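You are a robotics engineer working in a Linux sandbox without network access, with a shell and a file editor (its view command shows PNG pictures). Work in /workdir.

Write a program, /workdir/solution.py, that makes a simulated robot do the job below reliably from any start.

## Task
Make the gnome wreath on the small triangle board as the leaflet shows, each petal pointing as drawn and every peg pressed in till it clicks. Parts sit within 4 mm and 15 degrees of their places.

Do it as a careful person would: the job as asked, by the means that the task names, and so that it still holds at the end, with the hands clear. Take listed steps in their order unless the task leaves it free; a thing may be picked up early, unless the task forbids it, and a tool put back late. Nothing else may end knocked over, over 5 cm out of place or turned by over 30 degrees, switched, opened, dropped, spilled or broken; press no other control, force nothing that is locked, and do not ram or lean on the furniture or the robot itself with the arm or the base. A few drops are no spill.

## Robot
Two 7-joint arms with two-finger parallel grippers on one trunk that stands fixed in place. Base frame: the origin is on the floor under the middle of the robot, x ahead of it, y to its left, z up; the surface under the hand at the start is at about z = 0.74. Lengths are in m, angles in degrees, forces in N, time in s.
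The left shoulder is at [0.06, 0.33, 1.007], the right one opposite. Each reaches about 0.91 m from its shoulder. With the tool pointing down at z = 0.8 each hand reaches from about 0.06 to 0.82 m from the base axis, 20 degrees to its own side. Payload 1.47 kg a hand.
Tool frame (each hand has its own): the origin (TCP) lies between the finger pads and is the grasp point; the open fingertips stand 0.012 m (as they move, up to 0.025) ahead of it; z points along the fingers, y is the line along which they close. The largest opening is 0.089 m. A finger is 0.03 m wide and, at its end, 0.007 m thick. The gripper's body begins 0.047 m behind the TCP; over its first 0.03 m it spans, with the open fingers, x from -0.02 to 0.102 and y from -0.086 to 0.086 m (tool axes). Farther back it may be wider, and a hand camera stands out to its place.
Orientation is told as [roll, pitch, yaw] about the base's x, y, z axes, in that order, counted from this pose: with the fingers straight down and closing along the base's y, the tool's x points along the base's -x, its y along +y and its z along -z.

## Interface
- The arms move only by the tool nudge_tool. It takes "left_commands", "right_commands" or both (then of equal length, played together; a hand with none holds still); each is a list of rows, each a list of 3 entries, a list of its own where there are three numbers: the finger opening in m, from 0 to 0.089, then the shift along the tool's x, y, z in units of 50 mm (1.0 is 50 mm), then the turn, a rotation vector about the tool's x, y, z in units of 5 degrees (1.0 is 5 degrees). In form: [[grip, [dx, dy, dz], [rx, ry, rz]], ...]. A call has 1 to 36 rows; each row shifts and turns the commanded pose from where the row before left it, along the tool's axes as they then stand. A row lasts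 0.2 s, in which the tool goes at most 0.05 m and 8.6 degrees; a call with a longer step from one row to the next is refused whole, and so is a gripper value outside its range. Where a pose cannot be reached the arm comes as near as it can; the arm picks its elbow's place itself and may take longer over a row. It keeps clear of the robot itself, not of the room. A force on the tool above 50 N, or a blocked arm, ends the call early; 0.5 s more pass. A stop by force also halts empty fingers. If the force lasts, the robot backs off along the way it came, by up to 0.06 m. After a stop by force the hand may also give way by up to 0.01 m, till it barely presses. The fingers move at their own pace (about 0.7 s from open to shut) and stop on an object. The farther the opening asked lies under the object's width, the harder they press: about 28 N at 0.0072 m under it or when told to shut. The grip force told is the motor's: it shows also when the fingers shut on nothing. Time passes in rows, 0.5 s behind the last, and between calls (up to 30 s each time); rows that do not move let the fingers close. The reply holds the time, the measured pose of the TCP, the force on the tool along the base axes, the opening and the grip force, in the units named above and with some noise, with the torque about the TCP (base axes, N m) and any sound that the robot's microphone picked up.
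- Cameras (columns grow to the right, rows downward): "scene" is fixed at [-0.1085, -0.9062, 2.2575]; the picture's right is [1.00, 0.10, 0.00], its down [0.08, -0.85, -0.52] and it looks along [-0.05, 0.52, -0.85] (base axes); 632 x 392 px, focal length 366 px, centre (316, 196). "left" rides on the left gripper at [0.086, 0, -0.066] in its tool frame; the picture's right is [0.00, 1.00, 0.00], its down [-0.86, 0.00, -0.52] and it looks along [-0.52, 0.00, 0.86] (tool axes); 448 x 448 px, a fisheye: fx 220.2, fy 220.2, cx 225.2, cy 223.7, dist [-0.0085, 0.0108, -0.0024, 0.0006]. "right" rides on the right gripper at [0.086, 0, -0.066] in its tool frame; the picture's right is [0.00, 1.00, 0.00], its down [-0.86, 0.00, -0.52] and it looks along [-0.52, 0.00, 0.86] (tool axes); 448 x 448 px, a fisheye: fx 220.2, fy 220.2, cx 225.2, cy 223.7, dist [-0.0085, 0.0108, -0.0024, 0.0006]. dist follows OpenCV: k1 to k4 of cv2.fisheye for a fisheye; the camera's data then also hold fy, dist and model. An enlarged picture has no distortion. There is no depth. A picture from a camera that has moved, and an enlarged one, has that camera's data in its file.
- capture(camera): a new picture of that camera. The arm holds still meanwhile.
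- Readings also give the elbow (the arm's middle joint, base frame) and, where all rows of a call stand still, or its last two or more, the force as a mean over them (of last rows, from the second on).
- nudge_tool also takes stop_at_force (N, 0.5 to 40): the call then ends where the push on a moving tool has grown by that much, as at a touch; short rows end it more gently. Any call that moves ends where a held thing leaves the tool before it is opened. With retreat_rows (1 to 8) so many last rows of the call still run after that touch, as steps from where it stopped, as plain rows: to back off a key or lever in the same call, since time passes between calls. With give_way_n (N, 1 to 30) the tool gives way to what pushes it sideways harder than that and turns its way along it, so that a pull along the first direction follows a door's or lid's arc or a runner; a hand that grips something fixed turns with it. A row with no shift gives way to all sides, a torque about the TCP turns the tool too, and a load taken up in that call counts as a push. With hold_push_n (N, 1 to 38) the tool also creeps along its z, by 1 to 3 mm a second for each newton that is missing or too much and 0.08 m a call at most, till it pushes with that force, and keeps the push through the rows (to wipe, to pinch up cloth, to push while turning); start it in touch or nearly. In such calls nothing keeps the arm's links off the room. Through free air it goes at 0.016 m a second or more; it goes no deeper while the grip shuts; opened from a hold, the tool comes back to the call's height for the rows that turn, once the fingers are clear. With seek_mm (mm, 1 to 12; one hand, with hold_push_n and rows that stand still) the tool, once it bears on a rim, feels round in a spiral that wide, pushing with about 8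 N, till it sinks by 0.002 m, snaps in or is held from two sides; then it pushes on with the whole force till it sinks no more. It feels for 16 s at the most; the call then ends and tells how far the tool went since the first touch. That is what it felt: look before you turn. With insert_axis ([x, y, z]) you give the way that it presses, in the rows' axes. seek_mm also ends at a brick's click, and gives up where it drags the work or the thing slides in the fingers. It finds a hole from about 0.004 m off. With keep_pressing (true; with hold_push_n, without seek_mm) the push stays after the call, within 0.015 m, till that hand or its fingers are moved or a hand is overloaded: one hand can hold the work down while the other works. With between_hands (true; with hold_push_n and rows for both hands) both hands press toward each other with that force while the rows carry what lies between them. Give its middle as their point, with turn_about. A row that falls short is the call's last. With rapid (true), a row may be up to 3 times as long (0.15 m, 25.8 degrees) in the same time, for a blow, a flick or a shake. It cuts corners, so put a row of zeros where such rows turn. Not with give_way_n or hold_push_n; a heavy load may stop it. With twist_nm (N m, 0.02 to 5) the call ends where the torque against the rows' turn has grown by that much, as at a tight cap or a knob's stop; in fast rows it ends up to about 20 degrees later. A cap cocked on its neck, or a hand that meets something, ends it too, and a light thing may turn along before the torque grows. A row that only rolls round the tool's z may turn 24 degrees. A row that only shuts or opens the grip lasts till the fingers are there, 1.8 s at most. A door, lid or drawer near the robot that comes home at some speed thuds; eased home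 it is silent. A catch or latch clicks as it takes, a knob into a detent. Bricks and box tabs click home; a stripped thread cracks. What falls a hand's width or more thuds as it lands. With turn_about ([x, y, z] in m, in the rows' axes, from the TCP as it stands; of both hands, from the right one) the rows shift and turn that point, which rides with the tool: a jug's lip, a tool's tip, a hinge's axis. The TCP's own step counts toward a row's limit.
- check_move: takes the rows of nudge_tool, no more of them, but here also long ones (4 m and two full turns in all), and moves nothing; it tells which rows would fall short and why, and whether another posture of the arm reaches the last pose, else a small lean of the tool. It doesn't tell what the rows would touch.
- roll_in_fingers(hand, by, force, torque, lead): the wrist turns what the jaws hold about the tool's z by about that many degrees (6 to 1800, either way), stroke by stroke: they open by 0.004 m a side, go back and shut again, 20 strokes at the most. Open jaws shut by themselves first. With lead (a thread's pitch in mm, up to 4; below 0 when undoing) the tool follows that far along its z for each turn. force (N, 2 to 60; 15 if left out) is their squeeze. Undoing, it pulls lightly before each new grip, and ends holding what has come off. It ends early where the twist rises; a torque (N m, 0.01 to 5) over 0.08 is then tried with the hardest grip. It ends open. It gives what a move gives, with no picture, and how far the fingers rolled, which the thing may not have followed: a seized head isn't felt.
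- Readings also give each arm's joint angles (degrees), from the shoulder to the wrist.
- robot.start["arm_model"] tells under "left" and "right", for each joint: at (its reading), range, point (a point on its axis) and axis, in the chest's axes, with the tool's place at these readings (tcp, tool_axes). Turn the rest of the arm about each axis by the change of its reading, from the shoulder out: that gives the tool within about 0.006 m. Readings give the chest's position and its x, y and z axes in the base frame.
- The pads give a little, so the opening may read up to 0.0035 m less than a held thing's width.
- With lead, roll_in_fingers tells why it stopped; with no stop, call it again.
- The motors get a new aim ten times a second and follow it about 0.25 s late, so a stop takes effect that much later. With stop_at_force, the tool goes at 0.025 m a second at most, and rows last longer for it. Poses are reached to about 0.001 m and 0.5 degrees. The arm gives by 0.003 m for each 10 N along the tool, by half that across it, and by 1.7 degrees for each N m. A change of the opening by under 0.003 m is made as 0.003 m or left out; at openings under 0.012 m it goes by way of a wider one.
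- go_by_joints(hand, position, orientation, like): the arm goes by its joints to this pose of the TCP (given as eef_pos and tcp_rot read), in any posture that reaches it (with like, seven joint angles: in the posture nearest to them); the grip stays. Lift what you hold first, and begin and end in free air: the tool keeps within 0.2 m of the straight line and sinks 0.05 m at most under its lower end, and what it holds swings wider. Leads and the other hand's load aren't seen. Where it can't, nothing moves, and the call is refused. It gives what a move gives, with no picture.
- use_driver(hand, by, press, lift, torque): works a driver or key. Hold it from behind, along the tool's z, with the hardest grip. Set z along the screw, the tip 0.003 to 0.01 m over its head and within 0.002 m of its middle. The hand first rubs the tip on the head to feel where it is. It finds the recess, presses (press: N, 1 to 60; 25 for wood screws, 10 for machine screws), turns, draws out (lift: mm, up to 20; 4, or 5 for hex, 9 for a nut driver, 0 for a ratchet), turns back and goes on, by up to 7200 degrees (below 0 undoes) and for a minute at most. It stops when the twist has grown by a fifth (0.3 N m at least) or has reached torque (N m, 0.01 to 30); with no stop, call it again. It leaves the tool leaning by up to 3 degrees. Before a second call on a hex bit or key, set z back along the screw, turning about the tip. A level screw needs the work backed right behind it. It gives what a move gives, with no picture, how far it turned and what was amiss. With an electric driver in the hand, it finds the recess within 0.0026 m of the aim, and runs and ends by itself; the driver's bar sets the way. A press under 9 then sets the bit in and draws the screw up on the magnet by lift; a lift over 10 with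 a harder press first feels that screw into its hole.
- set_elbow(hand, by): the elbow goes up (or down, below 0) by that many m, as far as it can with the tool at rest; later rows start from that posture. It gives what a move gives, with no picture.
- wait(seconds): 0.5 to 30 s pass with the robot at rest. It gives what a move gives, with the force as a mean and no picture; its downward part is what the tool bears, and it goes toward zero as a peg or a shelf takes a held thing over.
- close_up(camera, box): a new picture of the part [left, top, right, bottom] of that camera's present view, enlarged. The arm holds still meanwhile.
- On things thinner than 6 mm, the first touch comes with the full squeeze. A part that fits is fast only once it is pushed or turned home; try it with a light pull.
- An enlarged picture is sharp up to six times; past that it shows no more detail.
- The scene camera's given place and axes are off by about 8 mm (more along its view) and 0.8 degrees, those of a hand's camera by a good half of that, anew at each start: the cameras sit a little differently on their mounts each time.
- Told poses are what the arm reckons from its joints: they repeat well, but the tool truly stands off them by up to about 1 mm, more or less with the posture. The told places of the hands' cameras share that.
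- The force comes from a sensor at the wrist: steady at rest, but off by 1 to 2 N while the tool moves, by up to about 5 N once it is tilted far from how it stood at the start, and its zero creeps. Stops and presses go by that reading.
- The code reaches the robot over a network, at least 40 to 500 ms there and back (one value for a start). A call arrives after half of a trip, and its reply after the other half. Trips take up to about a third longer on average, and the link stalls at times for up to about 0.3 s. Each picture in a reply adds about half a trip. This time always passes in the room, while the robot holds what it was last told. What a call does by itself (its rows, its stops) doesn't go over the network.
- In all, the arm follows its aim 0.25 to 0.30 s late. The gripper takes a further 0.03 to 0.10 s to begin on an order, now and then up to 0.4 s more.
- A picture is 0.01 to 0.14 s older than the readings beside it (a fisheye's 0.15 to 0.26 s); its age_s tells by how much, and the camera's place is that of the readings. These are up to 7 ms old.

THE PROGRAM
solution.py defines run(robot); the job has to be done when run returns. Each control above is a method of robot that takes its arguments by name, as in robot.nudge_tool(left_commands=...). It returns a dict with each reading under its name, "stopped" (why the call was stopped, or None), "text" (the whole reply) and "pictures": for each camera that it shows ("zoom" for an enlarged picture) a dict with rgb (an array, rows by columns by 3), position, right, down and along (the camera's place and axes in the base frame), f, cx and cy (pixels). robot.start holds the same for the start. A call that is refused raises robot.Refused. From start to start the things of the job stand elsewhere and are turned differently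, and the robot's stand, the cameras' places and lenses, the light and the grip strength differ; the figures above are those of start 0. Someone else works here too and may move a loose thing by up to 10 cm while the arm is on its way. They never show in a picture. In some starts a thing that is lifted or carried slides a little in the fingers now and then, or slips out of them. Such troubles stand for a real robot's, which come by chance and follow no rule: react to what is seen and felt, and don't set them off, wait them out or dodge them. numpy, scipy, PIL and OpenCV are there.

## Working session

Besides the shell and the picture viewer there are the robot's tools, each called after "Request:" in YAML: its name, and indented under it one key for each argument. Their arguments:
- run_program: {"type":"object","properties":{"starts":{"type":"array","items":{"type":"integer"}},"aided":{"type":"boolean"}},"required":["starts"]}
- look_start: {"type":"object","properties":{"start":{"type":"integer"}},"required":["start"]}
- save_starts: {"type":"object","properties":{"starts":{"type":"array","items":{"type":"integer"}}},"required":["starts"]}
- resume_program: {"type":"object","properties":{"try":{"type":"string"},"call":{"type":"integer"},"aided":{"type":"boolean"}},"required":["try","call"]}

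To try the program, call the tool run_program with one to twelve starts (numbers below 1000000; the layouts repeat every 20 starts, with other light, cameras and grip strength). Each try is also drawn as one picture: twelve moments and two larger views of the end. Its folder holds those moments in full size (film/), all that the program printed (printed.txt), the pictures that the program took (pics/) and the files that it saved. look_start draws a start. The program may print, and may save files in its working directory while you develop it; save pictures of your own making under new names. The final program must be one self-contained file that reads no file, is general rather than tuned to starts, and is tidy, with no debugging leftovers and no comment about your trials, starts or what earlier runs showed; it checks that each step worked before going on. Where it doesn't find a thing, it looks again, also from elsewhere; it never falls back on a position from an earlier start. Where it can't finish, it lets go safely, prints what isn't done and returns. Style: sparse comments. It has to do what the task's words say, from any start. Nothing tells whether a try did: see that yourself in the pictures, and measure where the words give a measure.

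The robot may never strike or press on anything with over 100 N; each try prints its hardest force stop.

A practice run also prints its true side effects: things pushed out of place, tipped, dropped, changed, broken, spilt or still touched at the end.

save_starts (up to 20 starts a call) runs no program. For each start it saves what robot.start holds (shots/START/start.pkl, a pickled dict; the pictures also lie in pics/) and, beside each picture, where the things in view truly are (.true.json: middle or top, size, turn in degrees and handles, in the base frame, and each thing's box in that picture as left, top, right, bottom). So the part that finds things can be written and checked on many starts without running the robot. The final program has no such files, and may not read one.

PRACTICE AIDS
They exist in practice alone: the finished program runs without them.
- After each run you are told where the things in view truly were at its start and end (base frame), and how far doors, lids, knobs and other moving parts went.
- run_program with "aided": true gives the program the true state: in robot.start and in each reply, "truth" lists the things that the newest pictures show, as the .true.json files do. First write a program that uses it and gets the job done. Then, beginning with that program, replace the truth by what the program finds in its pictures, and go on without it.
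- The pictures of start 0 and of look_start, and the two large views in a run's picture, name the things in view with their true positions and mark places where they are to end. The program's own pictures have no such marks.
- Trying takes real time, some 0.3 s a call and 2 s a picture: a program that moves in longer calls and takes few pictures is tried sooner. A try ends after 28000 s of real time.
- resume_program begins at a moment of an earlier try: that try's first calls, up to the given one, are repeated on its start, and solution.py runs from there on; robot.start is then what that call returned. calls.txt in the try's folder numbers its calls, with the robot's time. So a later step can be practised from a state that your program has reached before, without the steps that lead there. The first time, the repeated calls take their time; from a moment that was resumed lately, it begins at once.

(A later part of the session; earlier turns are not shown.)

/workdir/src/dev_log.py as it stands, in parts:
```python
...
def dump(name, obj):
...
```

Request:
run_program:
  starts: [0,1,4]

```text
start 0: the program ran to its end; ended at 188 s after 113 calls; force stops 0; side effects: none; picture: runs/010_start0/film.png
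truly, at the start (base frame, m): white peg petal middle [0.343, -0.216, 0.768], turned -81.0 degrees; white peg petal middle [0.409, -0.3, 0.782], turned -90.0 degrees; white peg petal middle [0.463, -0.3, 0.782], turned -90.0 degrees; white peg petal middle [0.517, -0.3, 0.782], turned -90.0 degrees; white peg petal middle [0.571, -0.3, 0.782], turned -90.0 degrees; white peg petal middle [0.667, -0.236, 0.761], turned 121.0 degrees; white peg petal middle [0.382, -0.407, 0.782], turned -90.0 degrees; white peg petal middle [0.436, -0.407, 0.782], turned -90.0 degrees; white peg petal middle [0.49, -0.407, 0.782], turned -90.0 degrees; white peg petal middle [0.544, -0.407, 0.782], turned -90.0 degrees; white peg petal middle [0.598, -0.407, 0.782], turned -90.0 degrees; red peg petal middle [0.37, 0.37, 0.782], turned -90.0 degrees; red peg petal middle [0.43, 0.37, 0.782], turned -90.0 degrees; red peg petal middle [0.49, 0.37, 0.782], turned -90.0 degrees; red peg petal middle [0.55, 0.37, 0.782], turned -90.0 degrees; red peg petal middle [0.665, 0.361, 0.761], turned -66.0 degrees
truly, at the end (base frame, m): white peg petal middle [0.343, -0.216, 0.768], turned -81.0 degrees; white peg petal middle [0.409, -0.3, 0.782], turned -90.0 degrees; white peg petal middle [0.463, -0.3, 0.782], turned -90.0 degrees; white peg petal middle [0.517, -0.3, 0.782], turned -90.0 degrees; white peg petal middle [0.571, -0.3, 0.782], turned -90.0 degrees; white peg petal middle [0.667, -0.236, 0.761], turned 121.0 degrees; white peg petal middle [0.382, -0.407, 0.782], turned -90.0 degrees; white peg petal middle [0.436, -0.407, 0.782], turned -90.0 degrees; white peg petal middle [0.49, -0.407, 0.782], turned -90.0 degrees; white peg petal middle [0.544, -0.407, 0.782],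 turned -90.0 degrees; white peg petal middle [0.598, -0.407, 0.782], turned -90.0 degrees; red peg petal middle [0.37, 0.37, 0.782], turned -90.0 degrees; red peg petal middle [0.43, 0.37, 0.782], turned -90.0 degrees; red peg petal middle [0.49, 0.37, 0.782], turned -90.0 degrees; red peg petal middle [0.55, 0.37, 0.782], turned -90.0 degrees; red peg petal middle [0.665, 0.361, 0.761], turned -66.0 degrees

start 1: the program ran to its end; ended at 134 s after 65 calls; force stops 0; side effects: none; picture: runs/010_start1/film.png
truly, at the start (base frame, m): white peg petal middle [0.355, -0.3, 0.782], turned -90.0 degrees; white peg petal middle [0.409, -0.3, 0.782], turned -90.0 degrees; white peg petal middle [0.463, -0.3, 0.782], turned -90.0 degrees; white peg petal middle [0.517, -0.3, 0.782], turned -90.0 degrees; white peg petal middle [0.571, -0.3, 0.782], turned -90.0 degrees; white peg petal middle [0.694, -0.328, 0.743], turned -39.0 degrees; white peg petal middle [0.382, -0.407, 0.782], turned -90.0 degrees; white peg petal middle [0.436, -0.407, 0.782], turned -90.0 degrees; white peg petal middle [0.49, -0.407, 0.782], turned -90.0 degrees; white peg petal middle [0.544, -0.407, 0.782], turned -90.0 degrees; white peg petal middle [0.598, -0.407, 0.782], turned -90.0 degrees; red peg petal middle [0.37, 0.37, 0.782], turned -90.0 degrees; red peg petal middle [0.43, 0.37, 0.782], turned -90.0 degrees; red peg petal middle [0.49, 0.37, 0.782], turned -90.0 degrees; red peg petal middle [0.55, 0.37, 0.782], turned -90.0 degrees; red peg petal middle [0.61, 0.37, 0.782], turned -90.0 degrees
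truly, at the end (base frame, m): white peg petal middle [0.355, -0.3, 0.782], turned -90.0 degrees; white peg petal middle [0.409, -0.3, 0.782], turned -90.0 degrees; white peg petal middle [0.463, -0.3, 0.782], turned -90.0 degrees; white peg petal middle [0.517, -0.3, 0.782], turned -90.0 degrees; white peg petal middle [0.571, -0.3, 0.782], turned -90.0 degrees; white peg petal middle [0.694, -0.328, 0.743], turned -39.0 degrees; white peg petal middle [0.382, -0.407, 0.782], turned -90.0 degrees; white peg petal middle [0.436, -0.407, 0.782], turned -90.0 degrees; white peg petal middle [0.49, -0.407, 0.782], turned -90.0 degrees; white peg petal middle [0.544, -0.407, 0.782], turned -90.0 degrees; white peg petal middle [0.598, -0.407, 0.782], turned -90.0 degrees; red peg petal middle [0.37, 0.37, 0.782], turned -90.0 degrees; red peg petal middle [0.43, 0.37, 0.782], turned -90.0 degrees; red peg petal middle [0.49, 0.37, 0.782], turned -90.0 degrees; red peg petal middle [0.55, 0.37, 0.782], turned -90.0 degrees; red peg petal middle [0.61, 0.37, 0.782], turned -90.0 degrees

start 4: the program ran to its end; ended at 140 s after 89 calls; force stops 0; side effects: none; picture: runs/010_start4/film.png
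truly, at the start (base frame, m): white peg petal middle [0.255, -0.3, 0.782], turned -90.0 degrees; white peg petal middle [0.309, -0.3, 0.782], turned -90.0 degrees; white peg petal middle [0.599, -0.399, 0.759], turned -114.0 degrees; white peg petal middle [0.417, -0.3, 0.782], turned -90.0 degrees; white peg petal middle [0.471, -0.3, 0.782], turned -90.0 degrees; white peg petal middle [0.579, -0.251, 0.761], turned 148.0 degrees; white peg petal middle [0.282, -0.407, 0.782], turned -90.0 degrees; white peg petal middle [0.336, -0.407, 0.782], turned -90.0 degrees; white peg petal middle [0.39, -0.407, 0.782], turned -90.0 degrees; white peg petal middle [0.444, -0.407, 0.782], turned -90.0 degrees; white peg petal middle [0.498, -0.407, 0.782], turned -90.0 degrees; red peg petal middle [0.27, 0.37, 0.782], turned -90.0 degrees; red peg petal middle [0.33, 0.37, 0.782], turned -90.0 degrees; red peg petal middle [0.39, 0.37, 0.782], turned -90.0 degrees; red peg petal middle [0.45, 0.37, 0.782], turned -90.0 degrees; red peg petal middle [0.581, 0.403, 0.757], turned 67.0 degrees
truly, at the end (base frame, m): white peg petal middle [0.255, -0.3, 0.782], turned -90.0 degrees; white peg petal middle [0.309, -0.3, 0.782], turned -90.0 degrees; white peg petal middle [0.599, -0.399, 0.759], turned -114.0 degrees; white peg petal middle [0.417, -0.3, 0.782], turned -90.0 degrees; white peg petal middle [0.471, -0.3, 0.782], turned -90.0 degrees; white peg petal middle [0.579, -0.251, 0.761], turned 148.0 degrees; white peg petal middle [0.282, -0.407, 0.782], turned -90.0 degrees; white peg petal middle [0.336, -0.407, 0.782], turned -90.0 degrees; white peg petal middle [0.39, -0.407, 0.782], turned -90.0 degrees; white peg petal middle [0.444, -0.407, 0.782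], turned -90.0 degrees; white peg petal middle [0.498, -0.407, 0.782], turned -90.0 degrees; red peg petal middle [0.27, 0.37, 0.782], turned -90.0 degrees; red peg petal middle [0.33, 0.37, 0.782], turned -90.0 degrees; red peg petal middle [0.39, 0.37, 0.782], turned -90.0 degrees; red peg petal middle [0.45, 0.37, 0.782], turned -90.0 degrees; red peg petal middle [0.581, 0.403, 0.757], turned 67.0 degrees
```

```bash
cd /workdir; ls -d runs/* | tail -3; for d in $(ls -d runs/* | tail -3); do grep -h 'board\|{' $d/log.txt | cut -c1-330 | head -8; done; sed -n 4,16p $(ls -d runs/* | tail -1)/log.txt
```

```text
runs/010_start0
runs/010_start1
runs/010_start4
board 101 20 [0.48408005 0.00108403 0.762     ]
board 136 20 [ 0.49056093 -0.00221169  0.762     ]
board 112 20 [ 0.39190801 -0.00366979  0.762     ]
board 112 20 [ 0.39190801 -0.00366979  0.762     ]
   #4 5.4 nudge l 6  [0.4082, -0.0118, 0.947] [-0.1, 0.0, -25.3] F [0.1, -0.2, 0.1] w 0.0888 q [41, 4, 3, 115, 0, 60, -160]  1.3s
   #5 pic l 0.7s
   #6 8.9 nudge l 14  [0.3431, -0.0431, 0.9371] [-9.0, -23.3, 66.8] F [0.0, -0.1, -0.1] w 0.0888 q [54, 7, 8, 114, -26, 69, -39]  2.4s
   #7 pic l 0.6s
   #8 11.3 nudge l 9  [0.4542, 0.0667, 0.9228] [8.8, 23.3, 66.8] F [-0.2, 0.0, 0.1] w 0.0888 q [29, 9, -6, 113, 26, 68, -104]  1.6s
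   #9 pic l 0.7s
   #10 15.0 nudge l 15  [0.3117, 0.0677, 0.9139] [11.0, 28.2, 157.4] F [0.1, -0.2, -0.3] w 0.0888 q [32, -35, 20, 168, 29, 16, 1]  2.5s
   #11 pic l 0.6s
   #12 16.9 nudge l 6  [0.3754, 0.0043, 0.9479] [-0.1, 0.0, 154.8] F [0.0, -0.3, -0.1] w 0.0888 q [14, -2, 31, 122, 1, 59, 19]  1.3s
   #13 pic l 0.6s
   #14 19.7 nudge l 11  [0.4926, 0.1799, 0.9935] [0.0, 0.1, 90.3] F [0.0, -0.2, 0.1] w 0.0888 q [4, -3, 13, 116, 1, 67, -71]  1.9s
   #15 pic l 0.5s
```

Request:
run_program:
  starts: [2,3,5,6,7,8,9,10,11]

```text
start 2: the program ran to its end; ended at 138 s after 81 calls; force stops 0; side effects: none; picture: runs/011_start2/film.png
truly, at the start (base frame, m): white peg petal middle [0.305, -0.35, 0.782], turned -90.0 degrees; white peg petal middle [0.359, -0.35, 0.782], turned -90.0 degrees; white peg petal middle [0.413, -0.35, 0.782], turned -90.0 degrees; white peg petal middle [0.548, -0.258, 0.768], turned -2.0 degrees; white peg petal middle [0.462, -0.268, 0.768], turned 177.0 degrees; white peg petal middle [0.627, -0.342, 0.765], turned -176.0 degrees; white peg petal middle [0.332, -0.457, 0.782], turned -90.0 degrees; white peg petal middle [0.386, -0.457, 0.782], turned -90.0 degrees; white peg petal middle [0.44, -0.457, 0.782], turned -90.0 degrees; white peg petal middle [0.494, -0.457, 0.782], turned -90.0 degrees; white peg petal middle [0.548, -0.457, 0.782], turned -90.0 degrees; red peg petal middle [0.301, 0.374, 0.768], turned -46.0 degrees; red peg petal middle [0.38, 0.32, 0.782], turned -90.0 degrees; red peg petal middle [0.44, 0.32, 0.782], turned -90.0 degrees; red peg petal middle [0.5, 0.32, 0.782], turned -90.0 degrees; red peg petal middle [0.599, 0.335, 0.763], turned -132.0 degrees
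truly, at the end (base frame, m): white peg petal middle [0.305, -0.35, 0.782], turned -90.0 degrees; white peg petal middle [0.359, -0.35, 0.782], turned -90.0 degrees; white peg petal middle [0.413, -0.35, 0.782], turned -90.0 degrees; white peg petal middle [0.548, -0.258, 0.768], turned -2.0 degrees; white peg petal middle [0.462, -0.268, 0.768], turned 177.0 degrees; white peg petal middle [0.627, -0.342, 0.765], turned -176.0 degrees; white peg petal middle [0.332, -0.457, 0.782], turned -90.0 degrees; white peg petal middle [0.386, -0.457, 0.782], turned -90.0 degrees; white peg petal middle [0.44, -0.457, 0.782], turned -90.0 degrees; white peg petal middle [0.494, -0.457, 0.782], turned -90.0 degrees; white peg petal middle [0.548, -0.457, 0.782], turned -90.0 degrees; red peg petal middle [0.301, 0.374, 0.768], turned -46.0 degrees; red peg petal middle [0.38, 0.32, 0.782], turned -90.0 degrees; red peg petal middle [0.44, 0.32, 0.782], turned -90.0 degrees; red peg petal middle [0.5, 0.32, 0.782], turned -90.0 degrees; red peg petal middle [0.599, 0.335, 0.763], turned -132.0 degrees

start 3: the program ran to its end; ended at 103 s after 65 calls; force stops 0; side effects: none; picture: runs/011_start3/film.png
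truly, at the start (base frame, m): white peg petal middle [0.355, -0.25, 0.782], turned -90.0 degrees; white peg petal middle [0.409, -0.25, 0.782], turned -90.0 degrees; white peg petal middle [0.463, -0.25, 0.782], turned -90.0 degrees; white peg petal middle [0.517, -0.25, 0.782], turned -90.0 degrees; white peg petal middle [0.571, -0.25, 0.782], turned -90.0 degrees; white peg petal middle [0.654, -0.354, 0.748], turned 108.0 degrees; white peg petal middle [0.382, -0.357, 0.782], turned -90.0 degrees; white peg petal middle [0.436, -0.357, 0.782], turned -90.0 degrees; white peg petal middle [0.49, -0.357, 0.782], turned -90.0 degrees; white peg petal middle [0.544, -0.357, 0.782], turned -90.0 degrees; white peg petal middle [0.549, -0.142, 0.766], turned 149.0 degrees; red peg petal middle [0.37, 0.42, 0.782], turned -90.0 degrees; red peg petal middle [0.43, 0.42, 0.782], turned -90.0 degrees; red peg petal middle [0.49, 0.42, 0.782], turned -90.0 degrees; red peg petal middle [0.55, 0.42, 0.782], turned -90.0 degrees; red peg petal middle [0.664, 0.443, 0.749], turned -155.0 degrees
truly, at the end (base frame, m): white peg petal middle [0.355, -0.25, 0.782], turned -90.0 degrees; white peg petal middle [0.409, -0.25, 0.782], turned -90.0 degrees; white peg petal middle [0.463, -0.25, 0.782], turned -90.0 degrees; white peg petal middle [0.517, -0.25, 0.782], turned -90.0 degrees; white peg petal middle [0.571, -0.25, 0.782], turned -90.0 degrees; white peg petal middle [0.654, -0.354, 0.748], turned 108.0 degrees; white peg petal middle [0.382, -0.357, 0.782], turned -90.0 degrees; white peg petal middle [0.436, -0.357, 0.782], turned -90.0 degrees; white peg petal middle [0.49, -0.357, 0.782], turned -90.0 degrees; white peg petal middle [0.544, -0.357,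 0.782], turned -90.0 degrees; white peg petal middle [0.549, -0.142, 0.766], turned 149.0 degrees; red peg petal middle [0.37, 0.42, 0.782], turned -90.0 degrees; red peg petal middle [0.43, 0.42, 0.782], turned -90.0 degrees; red peg petal middle [0.49, 0.42, 0.782], turned -90.0 degrees; red peg petal middle [0.55, 0.42, 0.782], turned -90.0 degrees; red peg petal middle [0.664, 0.443, 0.749], turned -155.0 degrees

start 5: the program ran to its end; ended at 132 s after 81 calls; force stops 0; side effects: none; picture: runs/011_start5/film.png
truly, at the start (base frame, m): white peg petal middle [0.255, -0.3, 0.782], turned -90.0 degrees; white peg petal middle [0.309, -0.3, 0.782], turned -90.0 degrees; white peg petal middle [0.363, -0.3, 0.782], turned -90.0 degrees; white peg petal middle [0.417, -0.3, 0.782], turned -90.0 degrees; white peg petal middle [0.539, -0.227, 0.761], turned 159.0 degrees; white peg petal middle [0.583, -0.373, 0.744], turned -106.0 degrees; white peg petal middle [0.282, -0.407, 0.782], turned -90.0 degrees; white peg petal middle [0.335, -0.2, 0.768], turned -176.0 degrees; white peg petal middle [0.39, -0.407, 0.782], turned -90.0 degrees; white peg petal middle [0.444, -0.407, 0.782], turned -90.0 degrees; white peg petal middle [0.498, -0.407, 0.782], turned -90.0 degrees; red peg petal middle [0.27, 0.37, 0.782], turned -90.0 degrees; red peg petal middle [0.33, 0.37, 0.782], turned -90.0 degrees; red peg petal middle [0.39, 0.37, 0.782], turned -90.0 degrees; red peg petal middle [0.45, 0.37, 0.782], turned -90.0 degrees; red peg petal middle [0.551, 0.401, 0.761], turned 4.0 degrees
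truly, at the end (base frame, m): white peg petal middle [0.255, -0.3, 0.782], turned -90.0 degrees; white peg petal middle [0.309, -0.3, 0.782], turned -90.0 degrees; white peg petal middle [0.363, -0.3, 0.782], turned -90.0 degrees; white peg petal middle [0.417, -0.3, 0.782], turned -90.0 degrees; white peg petal middle [0.539, -0.227, 0.761], turned 159.0 degrees; white peg petal middle [0.583, -0.373, 0.744], turned -106.0 degrees; white peg petal middle [0.282, -0.407, 0.782], turned -90.0 degrees; white peg petal middle [0.335, -0.2, 0.768], turned -176.0 degrees; white peg petal middle [0.39, -0.407, 0.782], turned -90.0 degrees; white peg petal middle [0.444, -0.407, 0.782], turned -90.0 degrees; white peg petal middle [0.498, -0.407, 0.782], turned -90.0 degrees; red peg petal middle [0.27, 0.37, 0.782], turned -90.0 degrees; red peg petal middle [0.33, 0.37, 0.782], turned -90.0 degrees; red peg petal middle [0.39, 0.37, 0.782], turned -90.0 degrees; red peg petal middle [0.45, 0.37, 0.782], turned -90.0 degrees; red peg petal middle [0.551, 0.401, 0.761], turned 4.0 degrees

start 6: the program ran to its end; ended at 108 s after 65 calls; force stops 0; side effects: none; picture: runs/011_start6/film.png
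truly, at the start (base frame, m): white peg petal middle [0.355, -0.35, 0.782], turned -90.0 degrees; white peg petal middle [0.409, -0.35, 0.782], turned -90.0 degrees; white peg petal middle [0.463, -0.35, 0.782], turned -90.0 degrees; white peg petal middle [0.517, -0.35, 0.782], turned -90.0 degrees; white peg petal middle [0.529, -0.261, 0.768], turned 13.0 degrees; white peg petal middle [0.625, -0.35, 0.782], turned -90.0 degrees; white peg petal middle [0.382, -0.457, 0.782], turned -90.0 degrees; white peg petal middle [0.436, -0.457, 0.782], turned -90.0 degrees; white peg petal middle [0.49, -0.457, 0.782], turned -90.0 degrees; white peg petal middle [0.544, -0.457, 0.782], turned -90.0 degrees; white peg petal middle [0.66, -0.448, 0.761], turned 172.0 degrees; red peg petal middle [0.37, 0.32, 0.782], turned -90.0 degrees; red peg petal middle [0.43, 0.32, 0.782], turned -90.0 degrees; red peg petal middle [0.49, 0.32, 0.782], turned -90.0 degrees; red peg petal middle [0.55, 0.32, 0.782], turned -90.0 degrees; red peg petal middle [0.709, 0.285, 0.744], turned -130.0 degrees
truly, at the end (base frame, m): white peg petal middle [0.355, -0.35, 0.782], turned -90.0 degrees; white peg petal middle [0.409, -0.35, 0.782], turned -90.0 degrees; white peg petal middle [0.463, -0.35, 0.782], turned -90.0 degrees; white peg petal middle [0.517, -0.35, 0.782], turned -90.0 degrees; white peg petal middle [0.529, -0.261, 0.768], turned 13.0 degrees; white peg petal middle [0.625, -0.35, 0.782], turned -90.0 degrees; white peg petal middle [0.382, -0.457, 0.782], turned -90.0 degrees; white peg petal middle [0.436, -0.457, 0.782], turned -90.0 degrees; white peg petal middle [0.49, -0.457, 0.782], turned -90.0 degrees; white peg petal middle [0.544, -0.457, 0.782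], turned -90.0 degrees; white peg petal middle [0.66, -0.448, 0.761], turned 172.0 degrees; red peg petal middle [0.37, 0.32, 0.782], turned -90.0 degrees; red peg petal middle [0.43, 0.32, 0.782], turned -90.0 degrees; red peg petal middle [0.49, 0.32, 0.782], turned -90.0 degrees; red peg petal middle [0.55, 0.32, 0.782], turned -90.0 degrees; red peg petal middle [0.709, 0.285, 0.744], turned -130.0 degrees

start 7: the program ran to its end; ended at 140 s after 73 calls; force stops 0; side effects: none; picture: runs/011_start7/film.png
truly, at the start (base frame, m): white peg petal middle [0.255, -0.25, 0.782], turned -90.0 degrees; white peg petal middle [0.309, -0.25, 0.782], turned -90.0 degrees; white peg petal middle [0.363, -0.25, 0.782], turned -90.0 degrees; white peg petal middle [0.417, -0.25, 0.782], turned -90.0 degrees; white peg petal middle [0.535, -0.238, 0.769], turned -169.0 degrees; white peg petal middle [0.415, -0.167, 0.768], turned -179.0 degrees; white peg petal middle [0.282, -0.357, 0.782], turned -90.0 degrees; white peg petal middle [0.336, -0.357, 0.782], turned -90.0 degrees; white peg petal middle [0.39, -0.357, 0.782], turned -90.0 degrees; white peg petal middle [0.444, -0.357, 0.782], turned -90.0 degrees; white peg petal middle [0.547, -0.364, 0.763], turned -25.0 degrees; red peg petal middle [0.275, 0.492, 0.749], turned -47.0 degrees; red peg petal middle [0.33, 0.42, 0.782], turned -90.0 degrees; red peg petal middle [0.39, 0.42, 0.782], turned -90.0 degrees; red peg petal middle [0.45, 0.42, 0.782], turned -90.0 degrees; red peg petal middle [0.51, 0.42, 0.782], turned -90.0 degrees
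truly, at the end (base frame, m): white peg petal middle [0.255, -0.25, 0.782], turned -90.0 degrees; white peg petal middle [0.309, -0.25, 0.782], turned -90.0 degrees; white peg petal middle [0.363, -0.25, 0.782], turned -90.0 degrees; white peg petal middle [0.417, -0.25, 0.782], turned -90.0 degrees; white peg petal middle [0.535, -0.238, 0.769], turned -169.0 degrees; white peg petal middle [0.415, -0.167, 0.768], turned -179.0 degrees; white peg petal middle [0.282, -0.357, 0.782], turned -90.0 degrees; white peg petal middle [0.336, -0.357, 0.782], turned -90.0 degrees; white peg petal middle [0.39, -0.357, 0.782], turned -90.0 degrees; white peg petal middle [0.444, -0.357, 0.782], turned -90.0 degrees; white peg petal middle [0.547, -0.364, 0.763], turned -25.0 degrees; red peg petal middle [0.275, 0.492, 0.749], turned -47.0 degrees; red peg petal middle [0.33, 0.42, 0.782], turned -90.0 degrees; red peg petal middle [0.39, 0.42, 0.782], turned -90.0 degrees; red peg petal middle [0.45, 0.42, 0.782], turned -90.0 degrees; red peg petal middle [0.51, 0.42, 0.782], turned -90.0 degrees

start 8: the program ran to its end; ended at 127 s after 73 calls; force stops 0; side effects: none; picture: runs/011_start8/film.png
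truly, at the start (base frame, m): white peg petal middle [0.291, -0.3, 0.768], turned -77.0 degrees; white peg petal middle [0.359, -0.35, 0.782], turned -90.0 degrees; white peg petal middle [0.413, -0.35, 0.782], turned -90.0 degrees; white peg petal middle [0.467, -0.35, 0.782], turned -90.0 degrees; white peg petal middle [0.521, -0.35, 0.782], turned -90.0 degrees; white peg petal middle [0.575, -0.35, 0.782], turned -90.0 degrees; white peg petal middle [0.332, -0.457, 0.782], turned -90.0 degrees; white peg petal middle [0.386, -0.457, 0.782], turned -90.0 degrees; white peg petal middle [0.475, -0.257, 0.768], turned -7.0 degrees; white peg petal middle [0.494, -0.457, 0.782], turned -90.0 degrees; white peg petal middle [0.583, -0.454, 0.771], turned -8.0 degrees; red peg petal middle [0.32, 0.32, 0.782], turned -90.0 degrees; red peg petal middle [0.38, 0.32, 0.782], turned -90.0 degrees; red peg petal middle [0.44, 0.32, 0.782], turned -90.0 degrees; red peg petal middle [0.5, 0.32, 0.782], turned -90.0 degrees; red peg petal middle [0.56, 0.32, 0.782], turned -90.0 degrees
truly, at the end (base frame, m): white peg petal middle [0.291, -0.3, 0.768], turned -77.0 degrees; white peg petal middle [0.359, -0.35, 0.782], turned -90.0 degrees; white peg petal middle [0.413, -0.35, 0.782], turned -90.0 degrees; white peg petal middle [0.467, -0.35, 0.782], turned -90.0 degrees; white peg petal middle [0.521, -0.35, 0.782], turned -90.0 degrees; white peg petal middle [0.575, -0.35, 0.782], turned -90.0 degrees; white peg petal middle [0.332, -0.457, 0.782], turned -90.0 degrees; white peg petal middle [0.386, -0.457, 0.782], turned -90.0 degrees; white peg petal middle [0.475, -0.257, 0.768], turned -7.0 degrees; white peg petal middle [0.494, -0.457, 0.782], turned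 -90.0 degrees; white peg petal middle [0.583, -0.454, 0.771], turned -8.0 degrees; red peg petal middle [0.32, 0.32, 0.782], turned -90.0 degrees; red peg petal middle [0.38, 0.32, 0.782], turned -90.0 degrees; red peg petal middle [0.44, 0.32, 0.782], turned -90.0 degrees; red peg petal middle [0.5, 0.32, 0.782], turned -90.0 degrees; red peg petal middle [0.56, 0.32, 0.782], turned -90.0 degrees

start 9: the program ran to its end; ended at 143 s after 81 calls; force stops 0; side effects: none; picture: runs/011_start9/film.png
truly, at the start (base frame, m): white peg petal middle [0.255, -0.35, 0.782], turned -90.0 degrees; white peg petal middle [0.307, -0.257, 0.768], turned -171.0 degrees; white peg petal middle [0.363, -0.35, 0.782], turned -90.0 degrees; white peg petal middle [0.417, -0.35, 0.782], turned -90.0 degrees; white peg petal middle [0.471, -0.35, 0.782], turned -90.0 degrees; white peg petal middle [0.525, -0.35, 0.782], turned -90.0 degrees; white peg petal middle [0.282, -0.457, 0.782], turned -90.0 degrees; white peg petal middle [0.336, -0.457, 0.782], turned -90.0 degrees; white peg petal middle [0.39, -0.457, 0.782], turned -90.0 degrees; white peg petal middle [0.444, -0.457, 0.782], turned -90.0 degrees; white peg petal middle [0.575, -0.451, 0.757], turned -81.0 degrees; red peg petal middle [0.281, 0.375, 0.768], turned -58.0 degrees; red peg petal middle [0.33, 0.32, 0.782], turned -90.0 degrees; red peg petal middle [0.39, 0.32, 0.782], turned -90.0 degrees; red peg petal middle [0.448, 0.33, 0.781], turned 98.0 degrees; red peg petal middle [0.52, 0.36, 0.768], turned 179.0 degrees
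truly, at the end (base frame, m): white peg petal middle [0.255, -0.35, 0.782], turned -90.0 degrees; white peg petal middle [0.307, -0.257, 0.768], turned -171.0 degrees; white peg petal middle [0.363, -0.35, 0.782], turned -90.0 degrees; white peg petal middle [0.417, -0.35, 0.782], turned -90.0 degrees; white peg petal middle [0.471, -0.35, 0.782], turned -90.0 degrees; white peg petal middle [0.525, -0.35, 0.782], turned -90.0 degrees; white peg petal middle [0.282, -0.457, 0.782], turned -90.0 degrees; white peg petal middle [0.336, -0.457, 0.782], turned -90.0 degrees; white peg petal middle [0.39, -0.457, 0.782], turned -90.0 degrees; white peg petal middle [0.444, -0.457, 0.782], turned -90.0 degrees; white peg petal middle [0.575, -0.451, 0.757], turned -81.0 degrees; red peg petal middle [0.281, 0.375, 0.768], turned -58.0 degrees; red peg petal middle [0.33, 0.32, 0.782], turned -90.0 degrees; red peg petal middle [0.39, 0.32, 0.782], turned -90.0 degrees; red peg petal middle [0.448, 0.33, 0.781], turned 98.0 degrees; red peg petal middle [0.52, 0.36, 0.768], turned 179.0 degrees

start 10: the program ran to its end; ended at 133 s after 81 calls; force stops 0; side effects: none; picture: runs/011_start10/film.png
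truly, at the start (base frame, m): white peg petal middle [0.255, -0.4, 0.782], turned -90.0 degrees; white peg petal middle [0.309, -0.4, 0.782], turned -90.0 degrees; white peg petal middle [0.363, -0.4, 0.782], turned -90.0 degrees; white peg petal middle [0.33, -0.311, 0.769], turned 164.0 degrees; white peg petal middle [0.471, -0.4, 0.782], turned -90.0 degrees; white peg petal middle [0.547, -0.33, 0.761], turned 143.0 degrees; white peg petal middle [0.282, -0.507, 0.782], turned -90.0 degrees; white peg petal middle [0.336, -0.507, 0.782], turned -90.0 degrees; white peg petal middle [0.39, -0.507, 0.782], turned -90.0 degrees; white peg petal middle [0.444, -0.507, 0.782], turned -90.0 degrees; white peg petal middle [0.555, -0.496, 0.768], turned -28.0 degrees; red peg petal middle [0.27, 0.27, 0.782], turned -90.0 degrees; red peg petal middle [0.33, 0.27, 0.782], turned -90.0 degrees; red peg petal middle [0.39, 0.27, 0.782], turned -90.0 degrees; red peg petal middle [0.45, 0.27, 0.782], turned -90.0 degrees; red peg petal middle [0.609, 0.261, 0.743], turned -113.0 degrees
truly, at the end (base frame, m): white peg petal middle [0.255, -0.4, 0.782], turned -90.0 degrees; white peg petal middle [0.309, -0.4, 0.782], turned -90.0 degrees; white peg petal middle [0.363, -0.4, 0.782], turned -90.0 degrees; white peg petal middle [0.33, -0.311, 0.769], turned 164.0 degrees; white peg petal middle [0.471, -0.4, 0.782], turned -90.0 degrees; white peg petal middle [0.547, -0.33, 0.761], turned 143.0 degrees; white peg petal middle [0.282, -0.507, 0.782], turned -90.0 degrees; white peg petal middle [0.336, -0.507, 0.782], turned -90.0 degrees; white peg petal middle [0.39, -0.507, 0.782], turned -90.0 degrees; white peg petal middle [0.444, -0.507, 0.782], turned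 -90.0 degrees; white peg petal middle [0.555, -0.496, 0.768], turned -28.0 degrees; red peg petal middle [0.27, 0.27, 0.782], turned -90.0 degrees; red peg petal middle [0.33, 0.27, 0.782], turned -90.0 degrees; red peg petal middle [0.39, 0.27, 0.782], turned -90.0 degrees; red peg petal middle [0.45, 0.27, 0.782], turned -90.0 degrees; red peg petal middle [0.609, 0.261, 0.743], turned -113.0 degrees

start 11: the program ran to its end; ended at 136 s after 73 calls; force stops 0; side effects: none; picture: runs/011_start11/film.png
truly, at the start (base frame, m): white peg petal middle [0.355, -0.35, 0.782], turned -90.0 degrees; white peg petal middle [0.409, -0.35, 0.782], turned -90.0 degrees; white peg petal middle [0.53, -0.261, 0.768], turned 13.0 degrees; white peg petal middle [0.517, -0.35, 0.782], turned -90.0 degrees; white peg petal middle [0.571, -0.35, 0.782], turned -90.0 degrees; white peg petal middle [0.696, -0.314, 0.759], turned -67.0 degrees; white peg petal middle [0.382, -0.457, 0.782], turned -90.0 degrees; white peg petal middle [0.436, -0.457, 0.782], turned -90.0 degrees; white peg petal middle [0.49, -0.457, 0.782], turned -90.0 degrees; white peg petal middle [0.544, -0.457, 0.782], turned -90.0 degrees; white peg petal middle [0.653, -0.455, 0.761], turned -143.0 degrees; red peg petal middle [0.37, 0.32, 0.782], turned -90.0 degrees; red peg petal middle [0.43, 0.32, 0.782], turned -90.0 degrees; red peg petal middle [0.49, 0.32, 0.782], turned -90.0 degrees; red peg petal middle [0.55, 0.32, 0.782], turned -90.0 degrees; red peg petal middle [0.658, 0.315, 0.749], turned 125.0 degrees
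truly, at the end (base frame, m): white peg petal middle [0.355, -0.35, 0.782], turned -90.0 degrees; white peg petal middle [0.409, -0.35, 0.782], turned -90.0 degrees; white peg petal middle [0.53, -0.261, 0.768], turned 13.0 degrees; white peg petal middle [0.517, -0.35, 0.782], turned -90.0 degrees; white peg petal middle [0.571, -0.35, 0.782], turned -90.0 degrees; white peg petal middle [0.696, -0.314, 0.759], turned -67.0 degrees; white peg petal middle [0.382, -0.457, 0.782], turned -90.0 degrees; white peg petal middle [0.436, -0.457, 0.782], turned -90.0 degrees; white peg petal middle [0.49, -0.457, 0.782], turned -90.0 degrees; white peg petal middle [0.544, -0.457, 0.782], turned -90.0 degrees; white peg petal middle [0.653, -0.455, 0.761], turned -143.0 degrees; red peg petal middle [0.37, 0.32, 0.782], turned -90.0 degrees; red peg petal middle [0.43, 0.32, 0.782], turned -90.0 degrees; red peg petal middle [0.49, 0.32, 0.782], turned -90.0 degrees; red peg petal middle [0.55, 0.32, 0.782], turned -90.0 degrees; red peg petal middle [0.658, 0.315, 0.749], turned 125.0 degrees
```

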